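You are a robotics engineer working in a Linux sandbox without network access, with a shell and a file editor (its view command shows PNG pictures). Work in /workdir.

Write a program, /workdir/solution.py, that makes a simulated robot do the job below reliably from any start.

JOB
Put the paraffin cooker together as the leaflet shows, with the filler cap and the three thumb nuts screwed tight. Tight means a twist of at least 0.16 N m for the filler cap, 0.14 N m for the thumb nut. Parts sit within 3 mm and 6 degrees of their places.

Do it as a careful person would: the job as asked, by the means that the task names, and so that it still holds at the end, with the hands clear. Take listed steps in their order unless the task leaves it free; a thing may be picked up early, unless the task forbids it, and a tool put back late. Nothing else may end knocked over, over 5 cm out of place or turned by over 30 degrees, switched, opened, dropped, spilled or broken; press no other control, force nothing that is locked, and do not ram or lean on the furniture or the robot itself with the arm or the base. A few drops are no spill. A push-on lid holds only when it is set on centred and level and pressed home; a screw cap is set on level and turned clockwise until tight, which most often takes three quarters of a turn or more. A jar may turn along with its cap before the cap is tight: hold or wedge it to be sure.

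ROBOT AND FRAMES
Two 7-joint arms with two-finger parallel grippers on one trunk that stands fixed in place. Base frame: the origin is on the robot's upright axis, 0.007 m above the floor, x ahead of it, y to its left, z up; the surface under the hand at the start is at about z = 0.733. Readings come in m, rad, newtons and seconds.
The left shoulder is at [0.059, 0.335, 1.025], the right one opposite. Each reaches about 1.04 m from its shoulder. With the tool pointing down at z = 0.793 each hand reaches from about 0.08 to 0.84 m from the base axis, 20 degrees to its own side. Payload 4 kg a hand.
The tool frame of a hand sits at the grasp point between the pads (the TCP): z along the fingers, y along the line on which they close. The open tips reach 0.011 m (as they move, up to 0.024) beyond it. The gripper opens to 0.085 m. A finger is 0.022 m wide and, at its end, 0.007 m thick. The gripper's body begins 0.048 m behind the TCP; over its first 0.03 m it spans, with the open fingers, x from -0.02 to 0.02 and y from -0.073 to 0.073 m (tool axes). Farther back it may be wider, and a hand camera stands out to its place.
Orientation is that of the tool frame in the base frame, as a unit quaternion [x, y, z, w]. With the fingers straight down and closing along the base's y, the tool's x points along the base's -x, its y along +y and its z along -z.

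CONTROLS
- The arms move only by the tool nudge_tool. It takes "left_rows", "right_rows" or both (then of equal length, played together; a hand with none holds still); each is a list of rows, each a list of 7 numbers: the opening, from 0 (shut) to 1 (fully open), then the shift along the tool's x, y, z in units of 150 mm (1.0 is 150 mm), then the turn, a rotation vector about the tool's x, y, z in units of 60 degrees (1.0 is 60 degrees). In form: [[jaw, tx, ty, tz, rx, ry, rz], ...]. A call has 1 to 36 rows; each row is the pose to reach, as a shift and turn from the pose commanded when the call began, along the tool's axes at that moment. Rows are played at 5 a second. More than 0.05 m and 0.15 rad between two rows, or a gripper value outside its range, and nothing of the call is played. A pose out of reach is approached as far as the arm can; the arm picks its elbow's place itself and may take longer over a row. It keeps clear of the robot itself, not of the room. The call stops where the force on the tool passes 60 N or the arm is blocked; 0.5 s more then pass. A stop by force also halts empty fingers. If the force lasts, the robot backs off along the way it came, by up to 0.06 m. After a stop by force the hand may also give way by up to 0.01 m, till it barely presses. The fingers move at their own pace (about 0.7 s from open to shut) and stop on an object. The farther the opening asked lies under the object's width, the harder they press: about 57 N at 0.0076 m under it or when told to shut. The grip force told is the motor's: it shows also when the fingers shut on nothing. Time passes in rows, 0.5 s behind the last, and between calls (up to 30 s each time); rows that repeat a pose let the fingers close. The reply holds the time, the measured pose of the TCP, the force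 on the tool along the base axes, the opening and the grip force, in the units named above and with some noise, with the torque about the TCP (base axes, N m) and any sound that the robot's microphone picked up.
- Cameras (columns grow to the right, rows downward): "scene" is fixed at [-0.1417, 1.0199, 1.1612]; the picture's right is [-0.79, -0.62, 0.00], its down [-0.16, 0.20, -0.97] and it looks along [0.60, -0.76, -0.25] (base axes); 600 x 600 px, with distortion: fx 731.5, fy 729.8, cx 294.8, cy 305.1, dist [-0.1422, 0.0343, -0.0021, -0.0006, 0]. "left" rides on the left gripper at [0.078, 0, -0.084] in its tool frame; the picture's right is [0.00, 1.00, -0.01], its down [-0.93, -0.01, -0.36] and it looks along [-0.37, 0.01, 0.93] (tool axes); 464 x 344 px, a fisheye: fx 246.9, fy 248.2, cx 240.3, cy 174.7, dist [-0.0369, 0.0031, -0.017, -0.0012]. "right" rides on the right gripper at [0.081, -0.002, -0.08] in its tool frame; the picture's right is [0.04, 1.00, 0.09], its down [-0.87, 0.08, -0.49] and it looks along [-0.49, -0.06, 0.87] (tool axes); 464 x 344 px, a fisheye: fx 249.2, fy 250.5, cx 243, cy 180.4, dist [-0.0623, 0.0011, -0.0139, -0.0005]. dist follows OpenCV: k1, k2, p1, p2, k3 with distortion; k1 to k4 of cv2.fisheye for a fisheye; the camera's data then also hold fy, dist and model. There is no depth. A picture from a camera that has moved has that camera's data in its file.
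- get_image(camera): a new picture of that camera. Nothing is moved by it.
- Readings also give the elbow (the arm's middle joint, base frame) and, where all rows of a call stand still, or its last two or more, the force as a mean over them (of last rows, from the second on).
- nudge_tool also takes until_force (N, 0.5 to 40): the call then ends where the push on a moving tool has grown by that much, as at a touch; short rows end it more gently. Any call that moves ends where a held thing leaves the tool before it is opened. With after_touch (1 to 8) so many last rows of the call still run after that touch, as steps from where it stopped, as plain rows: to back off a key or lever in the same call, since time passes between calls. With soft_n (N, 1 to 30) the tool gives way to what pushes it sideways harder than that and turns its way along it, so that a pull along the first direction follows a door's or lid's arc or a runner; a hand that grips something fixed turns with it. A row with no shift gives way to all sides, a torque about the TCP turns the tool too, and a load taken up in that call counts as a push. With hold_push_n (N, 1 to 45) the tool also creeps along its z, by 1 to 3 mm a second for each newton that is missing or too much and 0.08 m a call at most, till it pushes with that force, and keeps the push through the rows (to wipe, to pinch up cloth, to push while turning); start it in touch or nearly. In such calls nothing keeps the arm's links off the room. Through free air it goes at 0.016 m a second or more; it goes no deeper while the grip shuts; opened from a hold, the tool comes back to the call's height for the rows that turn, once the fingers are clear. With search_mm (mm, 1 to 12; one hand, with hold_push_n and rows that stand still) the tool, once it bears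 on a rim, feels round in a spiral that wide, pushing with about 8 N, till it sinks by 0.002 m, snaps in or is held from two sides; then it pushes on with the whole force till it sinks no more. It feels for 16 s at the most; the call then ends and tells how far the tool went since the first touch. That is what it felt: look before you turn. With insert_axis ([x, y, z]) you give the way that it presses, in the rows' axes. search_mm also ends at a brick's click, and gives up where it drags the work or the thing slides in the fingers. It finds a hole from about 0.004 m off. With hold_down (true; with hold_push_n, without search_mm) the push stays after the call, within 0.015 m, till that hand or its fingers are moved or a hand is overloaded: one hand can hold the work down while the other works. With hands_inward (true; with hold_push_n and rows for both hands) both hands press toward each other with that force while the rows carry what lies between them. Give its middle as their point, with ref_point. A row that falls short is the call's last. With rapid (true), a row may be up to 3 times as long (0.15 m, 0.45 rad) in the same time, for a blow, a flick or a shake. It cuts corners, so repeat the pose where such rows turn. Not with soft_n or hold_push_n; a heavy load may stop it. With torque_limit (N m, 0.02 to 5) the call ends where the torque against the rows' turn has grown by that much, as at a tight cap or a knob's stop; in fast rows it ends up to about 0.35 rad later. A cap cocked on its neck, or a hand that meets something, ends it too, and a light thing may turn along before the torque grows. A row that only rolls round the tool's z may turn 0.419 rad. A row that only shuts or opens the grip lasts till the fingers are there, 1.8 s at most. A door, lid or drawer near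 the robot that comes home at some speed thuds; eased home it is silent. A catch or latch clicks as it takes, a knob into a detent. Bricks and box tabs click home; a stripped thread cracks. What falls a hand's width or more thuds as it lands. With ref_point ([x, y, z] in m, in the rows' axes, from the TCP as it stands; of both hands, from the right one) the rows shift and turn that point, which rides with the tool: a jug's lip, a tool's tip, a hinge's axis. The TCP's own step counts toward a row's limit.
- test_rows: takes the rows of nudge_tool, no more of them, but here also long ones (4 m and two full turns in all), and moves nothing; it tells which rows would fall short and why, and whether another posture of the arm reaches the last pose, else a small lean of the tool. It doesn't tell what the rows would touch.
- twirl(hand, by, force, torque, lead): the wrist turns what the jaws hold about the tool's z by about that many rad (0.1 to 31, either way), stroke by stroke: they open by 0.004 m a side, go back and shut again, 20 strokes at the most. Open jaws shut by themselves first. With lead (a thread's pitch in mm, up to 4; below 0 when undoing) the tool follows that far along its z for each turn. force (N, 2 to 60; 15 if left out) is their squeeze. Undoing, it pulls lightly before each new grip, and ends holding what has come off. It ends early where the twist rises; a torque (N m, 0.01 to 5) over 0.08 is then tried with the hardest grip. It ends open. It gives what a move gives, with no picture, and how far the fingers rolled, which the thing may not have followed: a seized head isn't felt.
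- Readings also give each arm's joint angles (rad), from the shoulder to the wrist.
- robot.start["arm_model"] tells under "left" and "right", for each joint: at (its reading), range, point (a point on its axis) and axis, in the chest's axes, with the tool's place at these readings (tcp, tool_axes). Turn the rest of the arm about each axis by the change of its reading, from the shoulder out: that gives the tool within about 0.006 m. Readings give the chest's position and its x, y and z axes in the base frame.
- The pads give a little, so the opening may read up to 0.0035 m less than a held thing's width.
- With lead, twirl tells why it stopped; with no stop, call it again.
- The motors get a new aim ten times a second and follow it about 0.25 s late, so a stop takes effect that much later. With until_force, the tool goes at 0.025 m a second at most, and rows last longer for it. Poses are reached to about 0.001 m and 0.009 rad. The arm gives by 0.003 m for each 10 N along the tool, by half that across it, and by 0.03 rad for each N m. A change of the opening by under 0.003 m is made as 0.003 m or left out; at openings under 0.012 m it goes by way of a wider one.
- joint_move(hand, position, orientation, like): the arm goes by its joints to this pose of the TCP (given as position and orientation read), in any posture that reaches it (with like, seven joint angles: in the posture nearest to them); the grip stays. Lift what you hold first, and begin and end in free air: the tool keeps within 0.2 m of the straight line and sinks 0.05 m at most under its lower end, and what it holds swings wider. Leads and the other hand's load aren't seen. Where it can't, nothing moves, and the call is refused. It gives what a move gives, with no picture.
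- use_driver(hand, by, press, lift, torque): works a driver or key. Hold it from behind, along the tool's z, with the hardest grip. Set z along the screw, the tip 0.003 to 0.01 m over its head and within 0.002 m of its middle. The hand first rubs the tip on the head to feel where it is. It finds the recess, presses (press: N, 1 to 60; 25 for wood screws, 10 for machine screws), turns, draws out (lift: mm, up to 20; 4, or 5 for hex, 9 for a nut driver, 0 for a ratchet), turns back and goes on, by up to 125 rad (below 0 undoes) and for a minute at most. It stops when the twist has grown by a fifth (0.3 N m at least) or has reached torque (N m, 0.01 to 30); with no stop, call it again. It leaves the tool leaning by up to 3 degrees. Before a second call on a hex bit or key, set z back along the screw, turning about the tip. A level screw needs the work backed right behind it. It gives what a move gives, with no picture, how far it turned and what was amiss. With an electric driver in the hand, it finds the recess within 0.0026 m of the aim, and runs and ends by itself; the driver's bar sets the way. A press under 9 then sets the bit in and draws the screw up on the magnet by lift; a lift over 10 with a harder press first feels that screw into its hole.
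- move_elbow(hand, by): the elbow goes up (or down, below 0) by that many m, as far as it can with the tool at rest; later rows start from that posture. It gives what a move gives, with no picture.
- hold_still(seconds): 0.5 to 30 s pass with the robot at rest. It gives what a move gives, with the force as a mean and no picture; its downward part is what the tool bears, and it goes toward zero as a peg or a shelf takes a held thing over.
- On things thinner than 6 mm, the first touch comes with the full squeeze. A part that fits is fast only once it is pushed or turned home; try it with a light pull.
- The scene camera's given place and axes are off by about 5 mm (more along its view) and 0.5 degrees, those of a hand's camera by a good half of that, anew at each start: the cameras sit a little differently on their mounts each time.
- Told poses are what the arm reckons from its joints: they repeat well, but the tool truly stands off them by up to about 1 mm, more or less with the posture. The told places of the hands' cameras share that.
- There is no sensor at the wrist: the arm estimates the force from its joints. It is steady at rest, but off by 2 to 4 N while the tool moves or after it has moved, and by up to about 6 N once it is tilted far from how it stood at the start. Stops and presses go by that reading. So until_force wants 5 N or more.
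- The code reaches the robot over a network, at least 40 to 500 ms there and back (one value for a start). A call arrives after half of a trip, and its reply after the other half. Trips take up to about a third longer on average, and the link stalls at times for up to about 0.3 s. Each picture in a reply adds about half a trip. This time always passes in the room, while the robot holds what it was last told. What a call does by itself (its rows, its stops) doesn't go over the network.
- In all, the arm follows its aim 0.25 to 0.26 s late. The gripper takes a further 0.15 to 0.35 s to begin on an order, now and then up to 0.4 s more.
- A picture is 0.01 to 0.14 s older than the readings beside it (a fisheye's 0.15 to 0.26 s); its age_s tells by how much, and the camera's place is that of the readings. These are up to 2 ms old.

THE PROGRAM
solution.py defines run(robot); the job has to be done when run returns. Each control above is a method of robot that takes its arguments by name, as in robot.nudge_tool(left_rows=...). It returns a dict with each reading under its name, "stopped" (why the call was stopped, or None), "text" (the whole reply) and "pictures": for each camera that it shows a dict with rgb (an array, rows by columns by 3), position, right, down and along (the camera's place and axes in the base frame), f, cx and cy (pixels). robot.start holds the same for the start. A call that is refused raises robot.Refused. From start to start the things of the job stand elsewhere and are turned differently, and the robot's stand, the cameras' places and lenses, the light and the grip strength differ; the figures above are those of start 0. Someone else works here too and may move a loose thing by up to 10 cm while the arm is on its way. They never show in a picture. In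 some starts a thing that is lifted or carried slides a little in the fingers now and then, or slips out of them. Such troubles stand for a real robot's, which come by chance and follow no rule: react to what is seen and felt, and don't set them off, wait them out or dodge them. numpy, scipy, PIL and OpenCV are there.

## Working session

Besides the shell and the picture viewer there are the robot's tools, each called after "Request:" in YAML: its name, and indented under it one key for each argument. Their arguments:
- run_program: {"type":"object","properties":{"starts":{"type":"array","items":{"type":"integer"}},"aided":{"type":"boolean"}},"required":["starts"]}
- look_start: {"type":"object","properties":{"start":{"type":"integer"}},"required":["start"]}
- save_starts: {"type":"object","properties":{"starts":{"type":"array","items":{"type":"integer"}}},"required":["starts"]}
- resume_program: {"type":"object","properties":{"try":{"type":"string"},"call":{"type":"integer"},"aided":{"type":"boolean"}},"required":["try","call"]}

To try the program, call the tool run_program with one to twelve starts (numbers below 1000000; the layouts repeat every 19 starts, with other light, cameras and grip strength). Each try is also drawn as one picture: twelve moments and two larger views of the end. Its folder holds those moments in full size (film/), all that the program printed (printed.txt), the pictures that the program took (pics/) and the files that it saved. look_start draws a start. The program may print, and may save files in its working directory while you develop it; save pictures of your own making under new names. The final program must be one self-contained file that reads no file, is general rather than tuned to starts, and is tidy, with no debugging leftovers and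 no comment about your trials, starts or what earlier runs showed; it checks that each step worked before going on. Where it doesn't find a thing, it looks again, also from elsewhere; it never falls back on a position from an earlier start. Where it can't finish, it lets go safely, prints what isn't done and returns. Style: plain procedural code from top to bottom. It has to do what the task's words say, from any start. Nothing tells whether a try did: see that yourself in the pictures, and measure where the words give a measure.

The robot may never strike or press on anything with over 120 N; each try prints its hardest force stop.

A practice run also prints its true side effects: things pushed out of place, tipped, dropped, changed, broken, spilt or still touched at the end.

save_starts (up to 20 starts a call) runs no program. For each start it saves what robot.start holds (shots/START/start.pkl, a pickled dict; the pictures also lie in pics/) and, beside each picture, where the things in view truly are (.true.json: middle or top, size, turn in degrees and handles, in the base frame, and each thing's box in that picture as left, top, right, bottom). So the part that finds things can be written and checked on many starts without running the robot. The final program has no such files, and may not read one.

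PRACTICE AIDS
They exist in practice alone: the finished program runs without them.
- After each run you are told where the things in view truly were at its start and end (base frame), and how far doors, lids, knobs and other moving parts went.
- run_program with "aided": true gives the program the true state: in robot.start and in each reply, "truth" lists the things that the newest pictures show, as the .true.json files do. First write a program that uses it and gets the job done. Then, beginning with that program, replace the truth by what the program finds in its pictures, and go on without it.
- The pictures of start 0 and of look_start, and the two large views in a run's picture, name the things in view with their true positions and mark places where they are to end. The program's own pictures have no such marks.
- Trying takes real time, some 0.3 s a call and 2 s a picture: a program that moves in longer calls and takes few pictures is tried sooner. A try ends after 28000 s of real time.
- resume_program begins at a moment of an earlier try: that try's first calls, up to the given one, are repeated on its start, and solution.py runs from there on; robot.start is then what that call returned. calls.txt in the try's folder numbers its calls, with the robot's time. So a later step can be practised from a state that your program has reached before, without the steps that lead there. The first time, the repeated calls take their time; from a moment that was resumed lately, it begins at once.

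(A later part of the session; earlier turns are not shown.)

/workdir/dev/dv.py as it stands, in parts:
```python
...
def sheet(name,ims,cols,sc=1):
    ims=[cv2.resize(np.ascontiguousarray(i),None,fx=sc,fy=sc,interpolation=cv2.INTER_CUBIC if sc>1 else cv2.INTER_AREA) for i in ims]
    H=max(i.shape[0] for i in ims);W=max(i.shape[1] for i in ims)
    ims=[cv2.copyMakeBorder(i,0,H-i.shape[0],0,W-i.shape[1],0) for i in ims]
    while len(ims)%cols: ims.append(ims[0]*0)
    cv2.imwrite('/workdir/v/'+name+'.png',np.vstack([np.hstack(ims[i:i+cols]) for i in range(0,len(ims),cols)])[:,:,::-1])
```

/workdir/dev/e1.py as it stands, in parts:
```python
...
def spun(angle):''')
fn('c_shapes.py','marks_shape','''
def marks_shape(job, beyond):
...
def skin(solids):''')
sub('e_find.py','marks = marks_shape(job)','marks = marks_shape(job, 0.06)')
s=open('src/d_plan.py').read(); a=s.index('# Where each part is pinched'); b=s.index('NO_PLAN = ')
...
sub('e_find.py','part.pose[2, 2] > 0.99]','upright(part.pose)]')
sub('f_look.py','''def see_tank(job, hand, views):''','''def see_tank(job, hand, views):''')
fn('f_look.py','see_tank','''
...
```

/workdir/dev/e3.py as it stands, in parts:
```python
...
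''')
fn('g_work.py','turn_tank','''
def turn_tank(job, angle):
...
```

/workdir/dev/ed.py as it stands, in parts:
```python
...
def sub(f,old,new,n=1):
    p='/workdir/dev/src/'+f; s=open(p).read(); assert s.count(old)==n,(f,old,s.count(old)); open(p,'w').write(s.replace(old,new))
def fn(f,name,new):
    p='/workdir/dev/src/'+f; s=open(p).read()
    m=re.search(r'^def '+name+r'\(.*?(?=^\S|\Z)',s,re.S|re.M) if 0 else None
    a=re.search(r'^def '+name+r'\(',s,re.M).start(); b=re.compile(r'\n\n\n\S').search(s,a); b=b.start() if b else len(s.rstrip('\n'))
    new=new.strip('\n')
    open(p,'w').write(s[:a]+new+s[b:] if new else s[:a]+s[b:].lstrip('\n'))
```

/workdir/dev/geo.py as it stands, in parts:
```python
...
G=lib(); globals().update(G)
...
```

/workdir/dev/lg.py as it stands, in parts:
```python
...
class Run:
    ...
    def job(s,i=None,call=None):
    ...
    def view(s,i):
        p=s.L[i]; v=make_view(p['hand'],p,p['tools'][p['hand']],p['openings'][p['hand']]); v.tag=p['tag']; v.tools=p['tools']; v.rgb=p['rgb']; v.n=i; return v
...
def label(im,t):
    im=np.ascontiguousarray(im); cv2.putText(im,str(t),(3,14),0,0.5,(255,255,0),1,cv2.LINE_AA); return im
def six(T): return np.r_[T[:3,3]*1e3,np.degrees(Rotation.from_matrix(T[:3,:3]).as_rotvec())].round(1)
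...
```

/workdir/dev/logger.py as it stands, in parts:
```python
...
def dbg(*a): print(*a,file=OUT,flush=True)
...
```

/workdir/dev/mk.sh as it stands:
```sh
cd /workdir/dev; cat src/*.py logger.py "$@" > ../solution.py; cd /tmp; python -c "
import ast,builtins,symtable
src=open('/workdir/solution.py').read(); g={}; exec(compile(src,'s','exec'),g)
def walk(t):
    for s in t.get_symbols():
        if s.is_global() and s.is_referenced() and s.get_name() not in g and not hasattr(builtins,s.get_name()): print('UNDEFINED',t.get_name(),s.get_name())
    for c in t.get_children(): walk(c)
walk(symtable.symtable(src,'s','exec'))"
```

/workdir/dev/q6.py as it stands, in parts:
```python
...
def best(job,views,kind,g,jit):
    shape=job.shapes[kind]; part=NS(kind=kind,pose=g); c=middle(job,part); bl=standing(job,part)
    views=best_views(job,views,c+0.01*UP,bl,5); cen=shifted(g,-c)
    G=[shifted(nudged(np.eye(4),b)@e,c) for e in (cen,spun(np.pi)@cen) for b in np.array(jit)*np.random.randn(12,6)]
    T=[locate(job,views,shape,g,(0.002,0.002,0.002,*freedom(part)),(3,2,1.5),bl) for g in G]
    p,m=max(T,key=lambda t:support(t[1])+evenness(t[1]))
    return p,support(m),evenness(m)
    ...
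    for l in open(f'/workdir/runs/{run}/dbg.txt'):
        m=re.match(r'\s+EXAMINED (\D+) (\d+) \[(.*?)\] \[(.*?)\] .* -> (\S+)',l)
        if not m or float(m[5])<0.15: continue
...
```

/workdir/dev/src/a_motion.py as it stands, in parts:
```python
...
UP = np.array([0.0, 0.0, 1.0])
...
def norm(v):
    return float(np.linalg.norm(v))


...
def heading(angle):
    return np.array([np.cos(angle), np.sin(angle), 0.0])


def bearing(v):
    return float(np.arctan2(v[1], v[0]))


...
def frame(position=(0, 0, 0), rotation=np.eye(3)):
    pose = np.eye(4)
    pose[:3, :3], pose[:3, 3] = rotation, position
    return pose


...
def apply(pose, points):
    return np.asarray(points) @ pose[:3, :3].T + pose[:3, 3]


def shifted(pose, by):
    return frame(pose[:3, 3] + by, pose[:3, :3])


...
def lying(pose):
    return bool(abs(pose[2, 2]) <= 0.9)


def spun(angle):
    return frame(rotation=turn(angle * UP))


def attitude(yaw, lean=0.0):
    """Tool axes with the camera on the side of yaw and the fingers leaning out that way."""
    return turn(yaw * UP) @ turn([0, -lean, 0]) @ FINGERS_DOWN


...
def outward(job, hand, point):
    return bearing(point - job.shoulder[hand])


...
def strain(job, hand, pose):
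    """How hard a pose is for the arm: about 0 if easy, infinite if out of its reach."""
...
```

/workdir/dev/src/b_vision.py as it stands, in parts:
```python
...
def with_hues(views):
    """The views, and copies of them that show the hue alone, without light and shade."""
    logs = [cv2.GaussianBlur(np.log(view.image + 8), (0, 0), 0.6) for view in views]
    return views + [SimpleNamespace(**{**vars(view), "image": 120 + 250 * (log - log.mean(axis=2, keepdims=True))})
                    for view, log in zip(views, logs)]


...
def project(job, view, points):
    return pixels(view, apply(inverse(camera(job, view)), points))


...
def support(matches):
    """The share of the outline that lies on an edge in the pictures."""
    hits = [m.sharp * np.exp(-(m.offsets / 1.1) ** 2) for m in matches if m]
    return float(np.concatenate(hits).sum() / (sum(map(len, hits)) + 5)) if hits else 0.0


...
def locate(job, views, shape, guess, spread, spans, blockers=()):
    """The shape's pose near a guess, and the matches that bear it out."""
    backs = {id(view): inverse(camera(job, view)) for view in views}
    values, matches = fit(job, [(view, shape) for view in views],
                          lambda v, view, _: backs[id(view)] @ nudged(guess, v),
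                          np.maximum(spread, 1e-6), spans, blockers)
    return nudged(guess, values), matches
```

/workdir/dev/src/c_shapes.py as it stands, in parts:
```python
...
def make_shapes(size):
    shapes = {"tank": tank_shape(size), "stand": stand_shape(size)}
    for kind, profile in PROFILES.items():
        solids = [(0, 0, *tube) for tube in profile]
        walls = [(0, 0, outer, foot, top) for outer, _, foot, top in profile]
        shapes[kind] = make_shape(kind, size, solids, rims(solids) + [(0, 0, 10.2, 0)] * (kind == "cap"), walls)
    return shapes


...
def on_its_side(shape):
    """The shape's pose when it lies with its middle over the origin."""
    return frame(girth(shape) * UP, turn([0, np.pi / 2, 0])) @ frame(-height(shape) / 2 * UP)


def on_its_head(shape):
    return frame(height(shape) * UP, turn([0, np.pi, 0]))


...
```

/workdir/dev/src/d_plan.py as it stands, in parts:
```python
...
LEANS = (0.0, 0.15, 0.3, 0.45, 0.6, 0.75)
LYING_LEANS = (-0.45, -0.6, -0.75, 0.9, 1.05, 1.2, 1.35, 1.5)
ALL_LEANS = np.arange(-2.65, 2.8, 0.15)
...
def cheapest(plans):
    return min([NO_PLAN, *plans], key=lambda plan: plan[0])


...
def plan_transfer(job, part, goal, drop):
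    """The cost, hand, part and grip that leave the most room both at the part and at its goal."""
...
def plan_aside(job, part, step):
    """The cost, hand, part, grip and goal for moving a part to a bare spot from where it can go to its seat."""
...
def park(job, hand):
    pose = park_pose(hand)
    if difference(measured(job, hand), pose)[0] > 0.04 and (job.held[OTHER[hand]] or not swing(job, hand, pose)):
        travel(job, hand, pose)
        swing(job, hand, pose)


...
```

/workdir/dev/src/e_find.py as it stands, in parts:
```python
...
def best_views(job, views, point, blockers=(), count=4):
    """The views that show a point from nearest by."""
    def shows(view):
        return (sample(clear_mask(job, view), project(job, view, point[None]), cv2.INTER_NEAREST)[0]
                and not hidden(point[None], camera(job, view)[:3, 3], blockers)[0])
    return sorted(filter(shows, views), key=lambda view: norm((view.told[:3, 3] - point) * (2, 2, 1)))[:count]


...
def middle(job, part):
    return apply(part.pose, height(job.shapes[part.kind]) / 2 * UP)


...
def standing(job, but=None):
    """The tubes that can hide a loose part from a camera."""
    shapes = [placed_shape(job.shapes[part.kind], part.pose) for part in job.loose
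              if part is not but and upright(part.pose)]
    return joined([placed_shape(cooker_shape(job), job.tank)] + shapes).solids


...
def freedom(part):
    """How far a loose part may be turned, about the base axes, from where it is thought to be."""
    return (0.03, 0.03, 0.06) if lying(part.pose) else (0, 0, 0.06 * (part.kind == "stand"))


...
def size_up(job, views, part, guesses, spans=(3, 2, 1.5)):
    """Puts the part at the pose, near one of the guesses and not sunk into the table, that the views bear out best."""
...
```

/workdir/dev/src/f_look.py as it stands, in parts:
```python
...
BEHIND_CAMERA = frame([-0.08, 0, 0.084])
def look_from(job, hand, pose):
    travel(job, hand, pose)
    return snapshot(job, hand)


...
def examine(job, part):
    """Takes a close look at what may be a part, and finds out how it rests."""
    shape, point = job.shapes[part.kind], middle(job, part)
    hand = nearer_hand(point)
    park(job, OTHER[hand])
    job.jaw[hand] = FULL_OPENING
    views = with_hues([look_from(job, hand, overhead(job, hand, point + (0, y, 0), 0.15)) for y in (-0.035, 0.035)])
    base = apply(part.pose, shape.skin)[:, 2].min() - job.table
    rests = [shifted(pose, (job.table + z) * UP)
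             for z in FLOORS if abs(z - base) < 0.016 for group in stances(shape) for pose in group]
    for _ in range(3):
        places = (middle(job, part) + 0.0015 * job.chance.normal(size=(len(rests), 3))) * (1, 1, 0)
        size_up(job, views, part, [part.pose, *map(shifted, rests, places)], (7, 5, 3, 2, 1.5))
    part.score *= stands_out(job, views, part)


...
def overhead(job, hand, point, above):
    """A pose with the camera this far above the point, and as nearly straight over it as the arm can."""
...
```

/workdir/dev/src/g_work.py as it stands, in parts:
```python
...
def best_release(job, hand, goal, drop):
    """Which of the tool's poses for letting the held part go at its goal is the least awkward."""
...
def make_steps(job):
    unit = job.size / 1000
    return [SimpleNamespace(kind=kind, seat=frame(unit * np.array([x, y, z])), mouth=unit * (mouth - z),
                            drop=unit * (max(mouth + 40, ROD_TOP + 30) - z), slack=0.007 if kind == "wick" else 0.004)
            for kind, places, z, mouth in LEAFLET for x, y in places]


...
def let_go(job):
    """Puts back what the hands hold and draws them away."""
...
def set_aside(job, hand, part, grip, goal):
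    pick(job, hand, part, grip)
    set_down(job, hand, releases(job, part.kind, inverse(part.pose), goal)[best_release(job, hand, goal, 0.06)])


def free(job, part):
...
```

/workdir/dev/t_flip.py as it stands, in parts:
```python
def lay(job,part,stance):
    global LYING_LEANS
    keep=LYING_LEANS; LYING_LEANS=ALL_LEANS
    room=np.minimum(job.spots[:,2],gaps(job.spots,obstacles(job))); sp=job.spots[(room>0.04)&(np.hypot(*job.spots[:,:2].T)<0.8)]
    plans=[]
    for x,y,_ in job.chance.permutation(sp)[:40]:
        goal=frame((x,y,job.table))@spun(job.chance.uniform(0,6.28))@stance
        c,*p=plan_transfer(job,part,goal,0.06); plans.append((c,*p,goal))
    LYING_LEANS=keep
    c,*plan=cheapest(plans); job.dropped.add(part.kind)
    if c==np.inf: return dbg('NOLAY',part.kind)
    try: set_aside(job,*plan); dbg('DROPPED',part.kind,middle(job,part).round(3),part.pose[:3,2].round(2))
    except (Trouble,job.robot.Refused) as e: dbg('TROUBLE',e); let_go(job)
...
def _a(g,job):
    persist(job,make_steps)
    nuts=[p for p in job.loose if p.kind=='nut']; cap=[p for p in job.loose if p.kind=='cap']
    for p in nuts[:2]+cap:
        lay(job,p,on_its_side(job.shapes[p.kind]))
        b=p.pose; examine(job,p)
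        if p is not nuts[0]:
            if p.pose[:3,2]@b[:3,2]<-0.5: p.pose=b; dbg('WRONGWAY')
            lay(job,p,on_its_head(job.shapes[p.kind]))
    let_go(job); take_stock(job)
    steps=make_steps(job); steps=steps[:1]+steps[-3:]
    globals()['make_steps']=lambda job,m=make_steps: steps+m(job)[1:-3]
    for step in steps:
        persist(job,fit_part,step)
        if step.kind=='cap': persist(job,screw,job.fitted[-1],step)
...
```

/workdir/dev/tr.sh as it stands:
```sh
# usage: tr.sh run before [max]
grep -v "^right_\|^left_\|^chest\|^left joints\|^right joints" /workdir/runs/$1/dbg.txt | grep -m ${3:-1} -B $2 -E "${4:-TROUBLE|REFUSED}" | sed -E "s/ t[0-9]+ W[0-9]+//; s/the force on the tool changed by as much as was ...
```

Request:
run_program:
  starts: [77,79,83,85]
  aided: true

```text
start 77: the program ran to its end; ended at 1234 s after 617 calls; force stops 0; side effects: none; picture: runs/018_start77/film.png
truly, at the start (base frame, m): paraffin cooker tank middle [0.543, -0.066, 0.836], turned 163.0 degrees; wick middle [0.306, -0.111, 0.77], turned 169.0 degrees; wick middle [0.38, -0.145, 0.77], turned 2.0 degrees; wick middle [0.544, -0.349, 0.77], turned 155.0 degrees; wick middle [0.298, -0.198, 0.77], turned -21.0 degrees; wick middle [0.459, -0.517, 0.77], turned 67.0 degrees; wick middle [0.505, -0.567, 0.77], turned -135.0 degrees; narrow burner sleeve middle [0.459, -0.298, 0.791], turned -68.0 degrees; wide burner sleeve middle [0.629, -0.561, 0.791], turned -24.0 degrees; cooker chimney middle [0.706, -0.343, 0.792], turned 88.0 degrees; flame spreader middle [0.461, -0.392, 0.762], turned 23.0 degrees; pot stand middle [0.698, 0.188, 0.764], turned 153.0 degrees; spacer middle [0.363, 0.235, 0.806], turned 63.0 degrees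; spacer middle [0.362, 0.194, 0.806], turned 125.0 degrees; spacer middle [0.374, 0.149, 0.806], turned -169.0 degrees; filler cap middle [0.643, -0.452, 0.757], turned 58.0 degrees
truly, at the end (base frame, m): paraffin cooker tank middle [0.545, -0.065, 0.836], turned 160.0 degrees; wick middle [0.306, -0.111, 0.77], turned 169.0 degrees; wick middle [0.38, -0.145, 0.77], turned 2.0 degrees; wick middle [0.544, -0.349, 0.77], turned 155.0 degrees; wick middle [0.298, -0.198, 0.77], turned -21.0 degrees; wick middle [0.459, -0.517, 0.77], turned 67.0 degrees; wick middle [0.505, -0.567, 0.77], turned -135.0 degrees; narrow burner sleeve middle [0.459, -0.298, 0.791], turned -68.0 degrees; wide burner sleeve middle [0.629, -0.561, 0.791], turned -24.0 degrees; cooker chimney middle [0.706, -0.343, 0.792], turned 88.0 degrees; flame spreader middle [0.461, -0.392, 0.762], turned 23.0 degrees; pot stand middle [0.698, 0.188, 0.764], turned 153.0 degrees; spacer middle [0.363, 0.235, 0.806], turned 63.0 degrees; spacer middle [0.362, 0.194, 0.806], turned 125.0 degrees; spacer middle [0.374, 0.149, 0.806], turned -169.0 degrees; filler cap middle [0.574, 0.016, 0.818], turned -55.0 degrees
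Trouble: the left arm did not get where it should.

start 79: the program ran to its end; ended at 989 s after 431 calls; force stops 0; side effects: none; picture: runs/018_start79/film.png
truly, at the start (base frame, m): paraffin cooker tank middle [0.681, -0.063, 0.828], turned -110.0 degrees; wick middle [0.429, -0.576, 0.765], turned 4.0 degrees; wick middle [0.522, -0.352, 0.765], turned 16.0 degrees; wick middle [0.523, -0.079, 0.765], turned 57.0 degrees; wick middle [0.476, -0.16, 0.765], turned 65.0 degrees; wick middle [0.557, -0.245, 0.765], turned -58.0 degrees; wick middle [0.416, -0.342, 0.765], turned 138.0 degrees; narrow burner sleeve middle [0.623, -0.267, 0.785], turned -167.0 degrees; wide burner sleeve middle [0.829, -0.336, 0.785], turned 123.0 degrees; cooker chimney middle [0.616, -0.522, 0.787], turned 108.0 degrees; flame spreader middle [0.51, -0.544, 0.758], turned -122.0 degrees; pot stand middle [0.8, 0.247, 0.759], turned -17.0 degrees; spacer middle [0.556, 0.287, 0.8], turned -123.0 degrees; spacer middle [0.536, 0.267, 0.8], turned 152.0 degrees; spacer middle [0.547, 0.236, 0.8], turned -23.0 degrees; filler cap middle [0.582, -0.349, 0.753], turned 157.0 degrees
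truly, at the end (base frame, m): paraffin cooker tank middle [0.685, -0.058, 0.828], turned -144.0 degrees; wick middle [0.429, -0.576, 0.765], turned 4.0 degrees; wick middle [0.522, -0.352, 0.765], turned 16.0 degrees; wick middle [0.523, -0.079, 0.765], turned 57.0 degrees; wick middle [0.476, -0.16, 0.765], turned 65.0 degrees; wick middle [0.557, -0.245, 0.765], turned -58.0 degrees; wick middle [0.416, -0.342, 0.765], turned 138.0 degrees; narrow burner sleeve middle [0.623, -0.267, 0.785], turned -167.0 degrees; wide burner sleeve middle [0.829, -0.336, 0.785], turned 123.0 degrees; cooker chimney middle [0.616, -0.522, 0.787], turned 108.0 degrees; flame spreader middle [0.51, -0.544, 0.758], turned -122.0 degrees; pot stand middle [0.8, 0.247, 0.759], turned -17.0 degrees; spacer middle [0.556, 0.287, 0.8], turned -123.0 degrees; spacer middle [0.536, 0.267, 0.8], turned 152.0 degrees; spacer middle [0.547, 0.236, 0.8], turned -23.0 degrees; filler cap middle [0.636, 0.008, 0.811], turned 172.0 degrees

start 83: the program ran to its end; ended at 1366 s after 734 calls; force stops 0; side effects: none; picture: runs/018_start83/film.png
truly, at the start (base frame, m): paraffin cooker tank middle [0.711, -0.044, 0.818], turned -106.0 degrees; wick middle [0.557, -0.359, 0.755], turned -70.0 degrees; wick middle [0.58, -0.192, 0.755], turned 179.0 degrees; wick middle [0.553, -0.003, 0.755], turned 69.0 degrees; wick middle [0.712, -0.416, 0.755], turned 153.0 degrees; wick middle [0.452, -0.511, 0.755], turned -141.0 degrees; wick middle [0.543, -0.178, 0.755], turned 129.0 degrees; narrow burner sleeve middle [0.48, -0.074, 0.775], turned -132.0 degrees; wide burner sleeve middle [0.811, -0.464, 0.775], turned 65.0 degrees; cooker chimney middle [0.795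, -0.247, 0.777], turned 168.0 degrees; flame spreader middle [0.672, -0.206, 0.748], turned -59.0 degrees; pot stand middle [0.775, 0.199, 0.749], turned -31.0 degrees; spacer middle [0.569, 0.272, 0.79], turned 0.0 degrees; spacer middle [0.565, 0.228, 0.79], turned 158.0 degrees; spacer middle [0.542, 0.199, 0.79], turned 136.0 degrees; filler cap middle [0.628, -0.271, 0.743], turned 177.0 degrees
truly, at the end (base frame, m): paraffin cooker tank middle [0.711, -0.044, 0.818], turned -106.0 degrees; wick middle [0.557, -0.359, 0.755], turned -70.0 degrees; wick middle [0.58, -0.192, 0.755], turned 179.0 degrees; wick middle [0.553, -0.003, 0.755], turned 69.0 degrees; wick middle [0.712, -0.416, 0.755], turned 153.0 degrees; wick middle [0.452, -0.511, 0.755], turned -141.0 degrees; wick middle [0.543, -0.178, 0.755], turned 129.0 degrees; narrow burner sleeve middle [0.48, -0.074, 0.775], turned -132.0 degrees; wide burner sleeve middle [0.811, -0.464, 0.775], turned 65.0 degrees; cooker chimney middle [0.795, -0.247, 0.777], turned 168.0 degrees; flame spreader middle [0.672, -0.206, 0.748], turned -59.0 degrees; pot stand middle [0.775, 0.199, 0.749], turned -31.0 degrees; spacer middle [0.569, 0.272, 0.79], turned 0.0 degrees; spacer middle [0.565, 0.228, 0.79], turned 158.0 degrees; spacer middle [0.542, 0.199, 0.79], turned 136.0 degrees; filler cap middle [0.478, -0.597, 0.749], turned -62.0 degrees
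Trouble: the cap does not go into its place.
Trouble: the cap does not go into its place.
Trouble: the cap does not go into its place.
Stopped: trying again did not help. Not done: cap, nut, nut, nut, wick, wick, wick, wick, wick, wick, narrow sleeve, wide sleeve, chimney, spreader, spacer, spacer, spacer, stand

start 85: the program ran to its end; ended at 1521 s after 723 calls; force stops 0; side effects: none; picture: runs/018_start85/film.png
truly, at the start (base frame, m): paraffin cooker tank middle [0.472, -0.017, 0.821], turned -8.0 degrees; wick middle [0.295, -0.15, 0.754], turned -103.0 degrees; wick middle [0.3, -0.005, 0.754], turned -91.0 degrees; wick middle [0.462, -0.397, 0.754], turned -161.0 degrees; wick middle [0.555, -0.529, 0.754], turned 83.0 degrees; wick middle [0.477, -0.222, 0.754], turned -41.0 degrees; wick middle [0.297, -0.232, 0.754], turned 146.0 degrees; narrow burner sleeve middle [0.4, -0.551, 0.775], turned -169.0 degrees; wide burner sleeve middle [0.62, -0.446, 0.775], turned -13.0 degrees; cooker chimney middle [0.64, -0.232, 0.777], turned 86.0 degrees; flame spreader middle [0.502, -0.318, 0.746], turned -89.0 degrees; pot stand middle [0.551, 0.304, 0.747], turned 171.0 degrees; spacer middle [0.332, 0.324, 0.791], turned 10.0 degrees; spacer middle [0.316, 0.282, 0.791], turned -51.0 degrees; spacer middle [0.348, 0.23, 0.791], turned -173.0 degrees; filler cap middle [0.416, -0.218, 0.741], turned -14.0 degrees
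truly, at the end (base frame, m): paraffin cooker tank middle [0.472, -0.017, 0.821], turned -8.0 degrees; wick middle [0.295, -0.15, 0.754], turned -103.0 degrees; wick middle [0.3, -0.005, 0.754], turned -91.0 degrees; wick middle [0.462, -0.397, 0.754], turned -161.0 degrees; wick middle [0.555, -0.529, 0.754], turned 83.0 degrees; wick middle [0.477, -0.222, 0.754], turned -41.0 degrees; wick middle [0.297, -0.232, 0.754], turned 146.0 degrees; narrow burner sleeve middle [0.4, -0.551, 0.775], turned -169.0 degrees; wide burner sleeve middle [0.62, -0.446, 0.775], turned -13.0 degrees; cooker chimney middle [0.64, -0.232, 0.777], turned 86.0 degrees; flame spreader middle [0.502, -0.318, 0.746], turned -89.0 degrees; pot stand middle [0.551, 0.304, 0.747], turned 171.0 degrees; spacer middle [0.332, 0.324, 0.791], turned 10.0 degrees; spacer middle [0.316, 0.282, 0.791], turned -51.0 degrees; spacer middle [0.348, 0.23, 0.791], turned -173.0 degrees; filler cap middle [0.409, 0.41, 0.747], turned 3.0 degrees
Trouble: the cap does not go into its place.
Trouble: the cap does not go into its place.
Trouble: the cap does not go into its place.
Stopped: trying again did not help. Not done: cap, nut, nut, nut, wick, wick, wick, wick, wick, wick, narrow sleeve, wide sleeve, chimney, spreader, spacer, spacer, spacer, stand
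```

```bash
cd /workdir/runs && for s in 77 79 83 85; do echo "== $s"; grep -E "TROUBLE|EXAMINED|MISSING|DROPPED|NOLAY|WRONG|== (set_aside|pick|screw|turn)" 018_start$s/dbg.txt | grep -v "TROUBLE in [fs]" | sed -E 's/ +/ /g; s/\] \[[^]]*\] ([0-9.]+ ->)/] \1/; s/EXAMINED/EX/' | cut -c1-100 | head -32 | tr '\n' ';'; echo; done; cd ../dev; sh tr.sh 018_start77 5 1 "did not get" | cut -c1-250
```

```text
== 77
== set_aside 89 42 left nut lean 0.70 lean 1.57;== pick 89 42 left nut lean 0.70;DROPPED nut [0.6 0.456 0.763] [-1. 0.05 -0. ]; EX nut 47 [0.6 0.457 0.76 ] [-1. 0.02 0.03] 0.00 -> 0.61;== set_aside 110 49 right nut lean 0.55 lean 1.57;== pick 110 49 right nut lean 0.55;DROPPED nut [0.408 0.433 0.762] [-0.6 -0.8 -0. ]; EX nut 54 [0.404 0.434 0.759] [-0.62 -0.79 -0.01] 0.00 -> 0.67;NOLAY nut;== set_aside 135 56 right cap lean 0.95 lean 1.57;== pick 135 56 right cap lean 0.95;DROPPED cap [ 0.36 -0.624 0.764] [ 0.63 -0.78 -0. ]; EX cap 61 [ 0.357 -0.627 0.762] [-0.63 0.78 0.07] 0.00 -> 0.74;WRONGWAY;NOLAY cap; EX nut 102 [0.507 0.304 0.758] [-0. 0. 1.] 2.60 -> 0.78; EX cap 104 [ 0.357 -0.627 0.763] [ 0.62 -0.78 -0.04] 1.48 -> 0.74; EX nut 106 [0.404 0.435 0.76 ] [-0.59 -0.8 -0.01] 0.96 -> 0.64; EX nut 108 [0.6 0.457 0.76 ] [-1. 0.04 0.05] 0.87 -> 0.54;== pick 261 110 right cap lean 1.05;== screw 289 119 cap cap;== pick 328 125 left nut lean 0.00;== pick 354 134 left nut lean 0.60;== set_aside 380 143 left nut lean 1.90 lean 1.57;== pick 380 143 left nut lean 1.90;== pick 397 148 left nut lean 0.60; tank [544.4 -65.1 749.8 0. 0. 70. ] [1.5 0.4 0.8 0 0 0.1] size 1.020 [array([-0.5, -2.1, 1.3, 0.2, ;
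== 79
== set_aside 90 42 left nut lean 0.70 lean 1.57;== pick 90 42 left nut lean 0.70;DROPPED nut [0.624 0.408 0.758] [-0.98 -0.19 -0. ]; EX nut 47 [0.623 0.405 0.755] [-0.98 -0.19 0.01] 0.00 -> 0.60;== set_aside 111 49 right nut lean 0.70 lean 1.57;== pick 111 49 right nut lean 0.70;DROPPED nut [0.648 0.12 0.758] [-1. 0.04 -0. ]; EX nut 54 [0.647 0.122 0.755] [-1. 0.07 0.02] 0.00 -> 0.67;NOLAY nut;== set_aside 136 56 right cap lean 0.55 lean 1.57;== pick 136 56 right cap lean 0.55;DROPPED cap [0.672 0.384 0.759] [-0.34 -0.94 0. ]; EX cap 61 [0.672 0.386 0.759] [-0.33 -0.94 0.06] 0.00 -> 0.78;NOLAY cap; EX nut 102 [0.481 0.022 0.752] [0. 0. 1.] 2.42 -> 0.96; EX cap 104 [0.672 0.385 0.758] [-0.34 -0.94 0.08] 1.84 -> 0.80; EX nut 106 [0.647 0.121 0.755] [-1. 0.06 0.01] 1.17 -> 0.67; EX nut 108 [0.623 0.406 0.756] [-0.98 -0.21 0. ] 0.89 -> 0.65;== pick 260 110 left cap lean 1.20;== screw 286 119 cap cap;== turn_tank 286 119 -0.5235987755982988;== pick 337 128 right nut lean 0.00;== pick 365 137 right nut lean 0.75;== pick 401 148 left nut lean 0.75;
== 83
== set_aside 91 42 left nut lean 0.70 lean 1.57;== pick 91 42 left nut lean 0.70;DROPPED nut [0.624 0.48 0.748] [-1. 0.07 0.01]; EX nut 47 [0.624 0.479 0.746] [-1. 0.05 0.01] 0.00 -> 0.47;== set_aside 112 49 left nut lean 0.70 lean 1.57;== pick 112 49 left nut lean 0.70;DROPPED nut [0.575 0.408 0.748] [-0.76 0.65 -0. ]; EX nut 54 [0.572 0.406 0.746] [-0.77 0.63 -0. ] 0.00 -> 0.46;NOLAY nut;== set_aside 133 56 right cap lean 0.70 lean 1.57;== pick 133 56 right cap lean 0.70;DROPPED cap [ 0.48 -0.6 0.75] [-0.88 -0.48 -0. ]; EX cap 61 [ 0.479 -0.596 0.749] [-0.88 -0.47 0.04] 0.00 -> 0.74;NOLAY cap; EX nut 102 [0.603 0.322 0.743] [-0. 0. 1.] 1.90 -> 0.76; EX cap 104 [ 0.479 -0.596 0.749] [ 0.88 0.47 -0.03] 1.35 -> 0.71; EX nut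 106 [0.624 0.48 0.747] [-1. 0.06 0.03] 0.85 -> 0.44; EX nut 108 [0.572 0.406 0.746] [-0.78 0.63 -0.02] 0.84 -> 0.52;== pick 259 110 right cap lean 1.05;TROUBLE in put the cap does not go into its place; EX nut 168 [0.603 0.322 0.743] [-0. 0. 1.] 1.80 -> 0.76; EX cap 170 [ 0.48 -0.596 0.75 ] [ 0.88 0.46 -0.05] 1.34 -> 0.71; EX nut 172 [0.623 0.479 0.746] [-1. 0.06 0.02] 0.80 -> 0.52; EX nut 174 [0.572 0.406 0.746] [-0.78 0.63 -0.01] 0.80 -> 0.51;== pick 451 176 right cap lean 1.05;TROUBLE in put the cap does not go into its place; EX nut 234 [0.603 0.322 0.743] [-0. 0. 1.] 1.74 -> 0.70; EX cap 236 [ 0.48 -0.596 0.749] [ 0.88 0.47 -0.02] 1.37 -> 0.73; EX nut 238 [0.572 0.406 0.746] [-0.78 0.63 -0.03] 0.82 -> 0.55; EX nut 240 [0.624 0.479 0.746] [-1. 0.04 0.02] 0.80 -> 0.51;== pick 643 242 right cap lean 1.50;TROUBLE in put the cap does not go into its place;
== 85
== set_aside 90 42 left nut lean 0.70 lean 1.57;== pick 90 42 left nut lean 0.70;DROPPED nut [0.623 0.168 0.746] [-0.99 0.13 0. ]; EX nut 47 [0.623 0.168 0.743] [-0.99 0.16 0. ] 0.00 -> 0.63;== set_aside 111 49 left nut lean 0.70 lean 1.57;== pick 111 49 left nut lean 0.70;TROUBLE in pick the nut is no longer where it was;TROUBLE the nut is no longer where it was; EX nut 53 [0.639 0.048 0.745] [ 0.87 -0.5 0. ] 0.00 -> 0.00;NOLAY nut;== set_aside 126 55 right cap lean 0.55 lean 1.57;== pick 126 55 right cap lean 0.55;DROPPED cap [0.408 0.408 0.747] [ 0.1 -0.99 0. ]; EX cap 60 [0.408 0.409 0.747] [ 0.09 -0.99 0.07] 0.00 -> 0.93;NOLAY cap; EX nut 101 [0.433 0.134 0.739] [-0. -0. 1.] 2.71 -> 0.84; EX nut 103 [ 0.642 -0.031 0.739] [-0. -0. 1.] 2.67 -> 0.85; EX cap 105 [0.408 0.408 0.746] [-0.07 0.99 -0.08] 1.62 -> 0.86; EX nut 107 [0.623 0.169 0.744] [-0.99 0.15 0. ] 0.93 -> 0.63;== pick 254 109 left cap lean 0.90;TROUBLE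 in put the cap does not go into its place; EX nut 167 [0.433 0.134 0.739] [-0. 0. 1.] 2.67 -> 0.82; EX nut 169 [ 0.642 -0.031 0.74 ] [-0. -0. 1.] 2.67 -> 0.80; EX cap 171 [0.409 0.41 0.747] [-0.04 1. -0.02] 1.63 -> 0.90; EX nut 173 [0.623 0.168 0.743] [-0.99 0.16 0.02] 0.85 -> 0.62;== pick 444 175 left cap lean 0.90;TROUBLE in put the cap does not go into its place; EX nut 233 [0.433 0.134 0.739] [-0. 0. 1.] 2.72 -> 0.82; EX nut 235 [ 0.643 -0.031 0.74 ] [-0. -0. 1.] 2.46 -> 0.81; EX cap 237 [0.409 0.411 0.748] [-0.06 1. -0.02] 1.67 -> 0.92; EX nut 239 [0.623 0.168 0.744] [-0.99 0.12 0.02] 0.83 -> 0.65;== pick 634 241 left cap lean 0.60;
 #421 rise/swing l p [0.6207,-0.0338,0.9727] F [1.2,0.4,0.4] Tz -0.07 w 0.0603 e [ 0.9 1.3 -116.7] SHORT {'left hand out of reach,approached as far as the arm can': 'row 1 (row 1: joint 1 at its end (1 is at the shoulder); short by 0.024 m and 0.0 ra
0.02
 #421 swing/travel l p [0.6207,-0.0338,0.9727] F [1.2,0.4,0.4] Tz -0.07 w 0.0603 [3.063,-1.171,1.569,1.082,1.08,1.389,-1.902] NOSWING {'left hand out of reach,approached as far as the arm can': 'row 1 (row 1: joint 1 at its end (1 is at the shoulder)
 #422 travel/look_from l p [0.6211,-0.0329,0.9738] F [0.5,0.2,1.0] Tz 0.05 w 0.0603 e [16.4 0.7 -0.5] SHORT {'left hand out of reach,approached as far as the arm can': 'row 3 (row 3: joint 1 at its end (1 is at the shoulder); short by 0.003 m and 0.0
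0.02
TROUBLE in fit_part the left arm did not get where it should
```

```bash
cd /workdir/dev && export OMP_NUM_THREADS=1 && cat > q11.py <<'E'
from lg import *
ims=[]
for run,c,a in [('018_start83',(0.479,-0.596,0.749),(-0.88,-0.47,0)),('018_start85',(0.408,0.409,0.747),(0.09,-0.99,0)),('018_start79',(0.672,0.385,0.758),(-0.34,-0.94,0))]:
    R=Run(run); job=R.job(110); c=np.array(c); a=np.array(a)
    V=best_views(job,[R.view(i) for i in range(60,113)],c,count=30)
    def key(v): r=v.told[:3,3]-c; return (r@a)/norm(r)**2
    V.sort(key=key)
    for v in V[:2]+V[-2:]:
        p=project(job,v,c[None])[0].astype(int); h=int(7/norm(v.told[:3,3]-c)); im=np.pad(v.rgb,((h,h),(h,h),(0,0)))[p[1]:p[1]+2*h,p[0]:p[0]+2*h]
        ims.append(label(cv2.resize(im,(200,200),interpolation=cv2.INTER_CUBIC),f'{run[-2:]} {v.n} {key(v):.1f}'))
sheet('a',ims,6)
E
python q11.py
```

```text
(no output)
```

View /workdir/v/a.png

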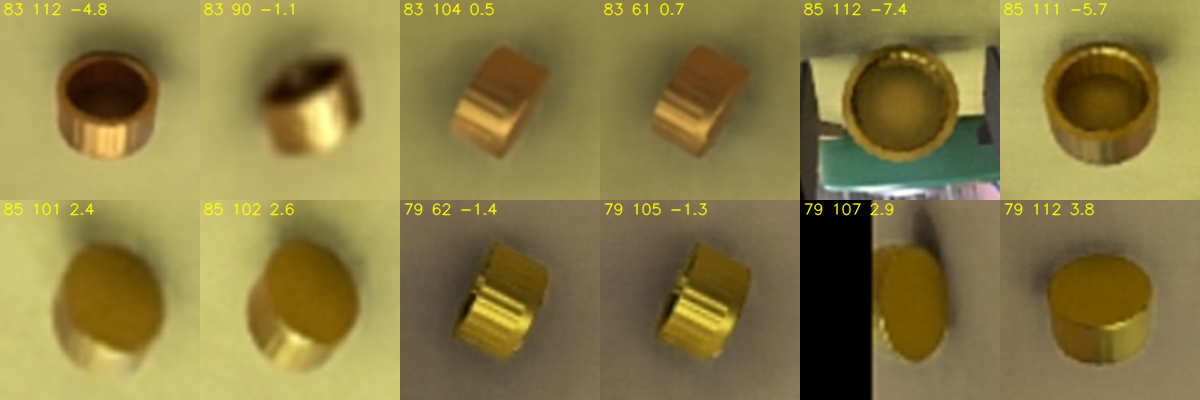

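```bash
cd /workdir/dev && export OMP_NUM_THREADS=1 && python - <<'E'
from ed import *
sub('c_shapes.py',"10.2, 0)]","11.4, 0)]")
fn('e_find.py','size_up','''def size_up(job, views, part, guesses, count=5, spans=(3, 2, 1.5)):
    """Puts the part at the pose, near one of the guesses, that the nearest views bear out best.

    No part is sunk into the table, and the underside of a nut or cap has fainter edges than its top.
    """
    shape, blockers, tries = job.shapes[part.kind], standing(job, part), []
    views = best_views(job, views, middle(job, part) + 0.01 * UP, blockers, count)
    for part.pose in guesses:
        pose, matches = locate(job, views, shape, part.pose, (0.002, 0.002, 0.002, *freedom(part)), spans, blockers)
        sunk = job.table - apply(pose, shape.skin)[:, 2].min()
        tries.append((support(matches) * (1.12 if pose[2, 2] < -0.9 else 1) - 100 * max(sunk - 0.002, 0), pose))
    part.score, part.pose = max(tries, key=lambda result: result[0])
''')
fn('f_look.py','overhead','''def overhead(job, hand, point, above, aside=(0, 0, 0)):
    """A pose with the camera this far above and aside of the point, as nearly as the arm can, and the point in sight."""
    out, options = heading(outward(job, hand, point)), []
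    for back in np.linspace(-0.5, 1, 16):
        eye = point + aside + above * (UP - back * out)
        for lean in (-0.3, -0.15, *LEANS):
            pose = frame(eye, attitude(bearing(out), lean)) @ BEHIND_CAMERA
            slant = lean + np.arctan((eye - point) @ out / above)
            if -0.2 < slant < 0.47:
                effort = max(strain(job, hand, shifted(pose, up * UP)) for up in (0, 0.04))
                options.append((20 * abs(back) + abs(slant - 0.4) + min(effort, 100), pose))
    return cheapest(options)[1]
''')
sub('f_look.py',"views = with_hues([look_from(job, hand, overhead(job, hand, point + (0, y, 0), 0.15)) for y in (-0.035, 0.035)])",
"""asides = [0.07 * heading(outward(job, hand, point) + angle) for angle in np.radians(range(45, 360, 90))]
    views = with_hues([look_from(job, hand, overhead(job, hand, point, 0.15, aside)) for aside in asides])""")
sub('f_look.py',"places)], (7, 5, 3, 2, 1.5))","places)], len(views), (7, 5, 3, 2, 1.5))")
sub('g_work.py',"""goal)[best_release(job, hand, goal, 0.06)])
""","""goal)[best_release(job, hand, goal, 0.06)])
    park(job, hand)
""")
s=open('t_flip.py').read().replace("lay(job,p,on_its_head(job.shapes[p.kind]))","lay(job,p,shifted(on_its_head(job.shapes[p.kind]),0.016*UP))").replace("for p in nuts[:2]+cap:","for p in nuts[1:2]+cap:");open('t_flip.py','w').write(s)
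E
cat > q12.py <<'E'
from lg import *
R=Run('018_start79'); job=R.job(110); job.dropped=set()
G['LYING_LEANS']=ALL_LEANS
for p in job.loose:
    if lying(p.pose):
        h=on_its_head(job.shapes[p.kind]); goal=frame((0.55,0.45,job.table))@h
        print(p.kind,[round(plan_transfer(job,p,shifted(goal,z*UP),0.06)[0],1) for z in (0,0.008,0.016,0.024)])
        G['LYING_LEANS']=LYING_LEANS; b=p.pose; p.pose=goal; step=[s for s in make_steps(job) if s.kind==p.kind][0]; r=plan_aside(job,p,step); print(' back',r[0],len(r)>1 and six(r[3])); p.pose=b; G['LYING_LEANS']=ALL_LEANS
E
python q12.py
```

```text
cap [inf, inf, inf, np.float64(3.1)]
 back 2.578833333347102 [ -3.7  10.2 -11.5  37.8 -26.5 105. ]
nut [inf, inf, inf, inf]
 back 2.492465337036422 [  13.2    4.8   -9.8   73.3   12.9 -144.1]
nut [inf, inf, inf, inf]
 back 2.940342659295558 [  13.2    4.8   -9.8   73.3   12.9 -144.1]
```

```bash
cd /workdir/dev && export OMP_NUM_THREADS=1 && grep -c "11.4, 0)" src/c_shapes.py && grep -c asides src/f_look.py && sed -i 's/(0,0.008,0.016,0.024)/(0.024,0.03,0.036,0.045)/; s/^        G\[.LYING_LEANS.\]=LYING.*$//' q12.py && python q12.py; ls ../runs | tail -3
```

```text
1
2
cap [np.float64(3.1), np.float64(3.1), np.float64(2.1), np.float64(2.1)]
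nut [inf, inf, inf, inf]
nut [inf, inf, np.float64(1.1), np.float64(1.1)]
018_start79
018_start83
018_start85
```

```bash
cd /workdir/dev && export OMP_NUM_THREADS=1 && python - <<'E'
s=open('t_flip.py').read()
a=s.index("    for p in nuts[1:2]+cap:"); b=s.index("    let_go(job); take_stock")
s=s[:a]+'''    for p in nuts[1:2]+cap:
      for _ in range(3):
        lay(job,p,on_its_side(job.shapes[p.kind]))
        b=p.pose; examine(job,p)
        if p.pose[:3,2]@b[:3,2]<-0.5: p.pose=b; dbg('WRONGWAY')
        lay(job,p,shifted(on_its_head(job.shapes[p.kind]),(0.036 if p.kind=='nut' else 0.026)*UP))
        if not lying(p.pose): break
'''+s[b:]
s=s.replace("spun(job.chance.uniform(0,6.28))@stance","spun(job.chance.uniform(-2.3,2.3))@stance")
open('t_flip.py','w').write(s)
E
sh mk.sh t_flip.py
```

```text
(no output)
```

Request:
run_program:
  starts: [76,79,83,85]
  aided: true

```text
start 76: the program ran to its end; ended at 1686 s after 649 calls; force stops 0; side effects: none; picture: runs/019_start76/film.png
truly, at the start (base frame, m): paraffin cooker tank middle [0.644, 0.046, 0.814], turned 7.0 degrees; wick middle [0.64, -0.202, 0.752], turned -90.0 degrees; wick middle [0.626, -0.405, 0.752], turned 96.0 degrees; wick middle [0.573, -0.392, 0.752], turned -31.0 degrees; wick middle [0.61, -0.171, 0.752], turned -165.0 degrees; wick middle [0.422, -0.112, 0.752], turned 111.0 degrees; wick middle [0.658, -0.331, 0.752], turned 21.0 degrees; narrow burner sleeve middle [0.48, -0.101, 0.772], turned -88.0 degrees; wide burner sleeve middle [0.878, -0.129, 0.772], turned 108.0 degrees; cooker chimney middle [0.757, -0.386, 0.774], turned -166.0 degrees; flame spreader middle [0.616, -0.25, 0.745], turned -117.0 degrees; pot stand middle [0.607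, 0.298, 0.746], turned 171.0 degrees; spacer middle [0.42, 0.342, 0.787], turned -1.0 degrees; spacer middle [0.424, 0.284, 0.787], turned 26.0 degrees; spacer middle [0.459, 0.254, 0.787], turned 61.0 degrees; filler cap middle [0.466, -0.026, 0.74], turned -142.0 degrees
truly, at the end (base frame, m): paraffin cooker tank middle [0.644, 0.05, 0.814], turned 2.0 degrees; wick middle [0.64, -0.202, 0.752], turned -90.0 degrees; wick middle [0.626, -0.405, 0.752], turned 96.0 degrees; wick middle [0.573, -0.392, 0.752], turned -31.0 degrees; wick middle [0.61, -0.171, 0.752], turned -165.0 degrees; wick middle [0.422, -0.112, 0.752], turned 111.0 degrees; wick middle [0.658, -0.331, 0.752], turned 21.0 degrees; narrow burner sleeve middle [0.48, -0.101, 0.772], turned -88.0 degrees; wide burner sleeve middle [0.878, -0.129, 0.772], turned 108.0 degrees; cooker chimney middle [0.757, -0.386, 0.774], turned -166.0 degrees; flame spreader middle [0.616, -0.25, 0.745], turned -117.0 degrees; pot stand middle [0.607, 0.298, 0.746], turned 171.0 degrees; spacer middle [0.42, 0.342, 0.787], turned -1.0 degrees; spacer middle [0.424, 0.284, 0.787], turned 26.0 degrees; spacer middle [0.459, 0.254, 0.787], turned 61.0 degrees; filler cap middle [0.647, -0.032, 0.798], turned 54.0 degrees
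Trouble: the cap slipped out of the fingers.

start 79: the program ran to its end; ended at 1185 s after 495 calls; force stops 0; side effects: none; picture: runs/019_start79/film.png
truly, at the start (base frame, m): paraffin cooker tank middle [0.681, -0.063, 0.828], turned -110.0 degrees; wick middle [0.429, -0.576, 0.765], turned 4.0 degrees; wick middle [0.522, -0.352, 0.765], turned 16.0 degrees; wick middle [0.523, -0.079, 0.765], turned 57.0 degrees; wick middle [0.476, -0.16, 0.765], turned 65.0 degrees; wick middle [0.557, -0.245, 0.765], turned -58.0 degrees; wick middle [0.416, -0.342, 0.765], turned 138.0 degrees; narrow burner sleeve middle [0.623, -0.267, 0.785], turned -167.0 degrees; wide burner sleeve middle [0.829, -0.336, 0.785], turned 123.0 degrees; cooker chimney middle [0.616, -0.522, 0.787], turned 108.0 degrees; flame spreader middle [0.51, -0.544, 0.758], turned -122.0 degrees; pot stand middle [0.8, 0.247, 0.759], turned -17.0 degrees; spacer middle [0.556, 0.287, 0.8], turned -123.0 degrees; spacer middle [0.536, 0.267, 0.8], turned 152.0 degrees; spacer middle [0.547, 0.236, 0.8], turned -23.0 degrees; filler cap middle [0.582, -0.349, 0.753], turned 157.0 degrees
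truly, at the end (base frame, m): paraffin cooker tank middle [0.688, -0.056, 0.828], turned -143.0 degrees; wick middle [0.429, -0.576, 0.765], turned 4.0 degrees; wick middle [0.522, -0.352, 0.765], turned 16.0 degrees; wick middle [0.523, -0.079, 0.765], turned 57.0 degrees; wick middle [0.476, -0.16, 0.765], turned 65.0 degrees; wick middle [0.557, -0.245, 0.765], turned -58.0 degrees; wick middle [0.416, -0.342, 0.765], turned 138.0 degrees; narrow burner sleeve middle [0.623, -0.267, 0.785], turned -167.0 degrees; wide burner sleeve middle [0.829, -0.336, 0.785], turned 123.0 degrees; cooker chimney middle [0.616, -0.522, 0.787], turned 108.0 degrees; flame spreader middle [0.51, -0.544, 0.758], turned -122.0 degrees; pot stand middle [0.8, 0.247, 0.759], turned -17.0 degrees; spacer middle [0.556, 0.287, 0.8], turned -123.0 degrees; spacer middle [0.536, 0.267, 0.8], turned 152.0 degrees; spacer middle [0.547, 0.236, 0.8], turned -23.0 degrees; filler cap middle [0.638, 0.01, 0.811], turned -10.0 degrees

start 83: the program ran to its end; ended at 1044 s after 481 calls; force stops 0; side effects: none; picture: runs/019_start83/film.png
truly, at the start (base frame, m): paraffin cooker tank middle [0.711, -0.044, 0.818], turned -106.0 degrees; wick middle [0.557, -0.359, 0.755], turned -70.0 degrees; wick middle [0.58, -0.192, 0.755], turned 179.0 degrees; wick middle [0.553, -0.003, 0.755], turned 69.0 degrees; wick middle [0.712, -0.416, 0.755], turned 153.0 degrees; wick middle [0.452, -0.511, 0.755], turned -141.0 degrees; wick middle [0.543, -0.178, 0.755], turned 129.0 degrees; narrow burner sleeve middle [0.48, -0.074, 0.775], turned -132.0 degrees; wide burner sleeve middle [0.811, -0.464, 0.775], turned 65.0 degrees; cooker chimney middle [0.795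, -0.247, 0.777], turned 168.0 degrees; flame spreader middle [0.672, -0.206, 0.748], turned -59.0 degrees; pot stand middle [0.775, 0.199, 0.749], turned -31.0 degrees; spacer middle [0.569, 0.272, 0.79], turned 0.0 degrees; spacer middle [0.565, 0.228, 0.79], turned 158.0 degrees; spacer middle [0.542, 0.199, 0.79], turned 136.0 degrees; filler cap middle [0.628, -0.271, 0.743], turned 177.0 degrees
truly, at the end (base frame, m): paraffin cooker tank middle [0.71, -0.046, 0.818], turned -138.0 degrees; wick middle [0.557, -0.359, 0.755], turned -70.0 degrees; wick middle [0.58, -0.192, 0.755], turned 179.0 degrees; wick middle [0.553, -0.003, 0.755], turned 69.0 degrees; wick middle [0.712, -0.416, 0.755], turned 153.0 degrees; wick middle [0.452, -0.511, 0.755], turned -141.0 degrees; wick middle [0.543, -0.178, 0.755], turned 129.0 degrees; narrow burner sleeve middle [0.48, -0.074, 0.775], turned -132.0 degrees; wide burner sleeve middle [0.811, -0.464, 0.775], turned 65.0 degrees; cooker chimney middle [0.795, -0.247, 0.777], turned 168.0 degrees; flame spreader middle [0.672, -0.206, 0.748], turned -59.0 degrees; pot stand middle [0.775, 0.199, 0.749], turned -31.0 degrees; spacer middle [0.569, 0.272, 0.79], turned 0.0 degrees; spacer middle [0.565, 0.228, 0.79], turned 158.0 degrees; spacer middle [0.542, 0.199, 0.79], turned 136.0 degrees; filler cap middle [0.655, 0.015, 0.801], turned -165.0 degrees

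start 85: the program ran to its end; ended at 1248 s after 494 calls; force stops 0; side effects: none; picture: runs/019_start85/film.png
truly, at the start (base frame, m): paraffin cooker tank middle [0.472, -0.017, 0.821], turned -8.0 degrees; wick middle [0.295, -0.15, 0.754], turned -103.0 degrees; wick middle [0.3, -0.005, 0.754], turned -91.0 degrees; wick middle [0.462, -0.397, 0.754], turned -161.0 degrees; wick middle [0.555, -0.529, 0.754], turned 83.0 degrees; wick middle [0.477, -0.222, 0.754], turned -41.0 degrees; wick middle [0.297, -0.232, 0.754], turned 146.0 degrees; narrow burner sleeve middle [0.4, -0.551, 0.775], turned -169.0 degrees; wide burner sleeve middle [0.62, -0.446, 0.775], turned -13.0 degrees; cooker chimney middle [0.64, -0.232, 0.777], turned 86.0 degrees; flame spreader middle [0.502, -0.318, 0.746], turned -89.0 degrees; pot stand middle [0.551, 0.304, 0.747], turned 171.0 degrees; spacer middle [0.332, 0.324, 0.791], turned 10.0 degrees; spacer middle [0.316, 0.282, 0.791], turned -51.0 degrees; spacer middle [0.348, 0.23, 0.791], turned -173.0 degrees; filler cap middle [0.416, -0.218, 0.741], turned -14.0 degrees
truly, at the end (base frame, m): paraffin cooker tank middle [0.468, -0.015, 0.821], turned -13.0 degrees; wick middle [0.295, -0.15, 0.754], turned -103.0 degrees; wick middle [0.3, -0.005, 0.754], turned -91.0 degrees; wick middle [0.462, -0.397, 0.754], turned -161.0 degrees; wick middle [0.555, -0.529, 0.754], turned 83.0 degrees; wick middle [0.477, -0.222, 0.754], turned -41.0 degrees; wick middle [0.297, -0.232, 0.754], turned 146.0 degrees; narrow burner sleeve middle [0.4, -0.551, 0.775], turned -169.0 degrees; wide burner sleeve middle [0.62, -0.446, 0.775], turned -13.0 degrees; cooker chimney middle [0.64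, -0.232, 0.777], turned 86.0 degrees; flame spreader middle [0.502, -0.318, 0.746], turned -89.0 degrees; pot stand middle [0.551, 0.304, 0.747], turned 171.0 degrees; spacer middle [0.332, 0.324, 0.791], turned 10.0 degrees; spacer middle [0.316, 0.282, 0.791], turned -51.0 degrees; spacer middle [0.349, 0.23, 0.791], turned -173.0 degrees; filler cap middle [0.448, -0.1, 0.803], turned 123.0 degrees
```

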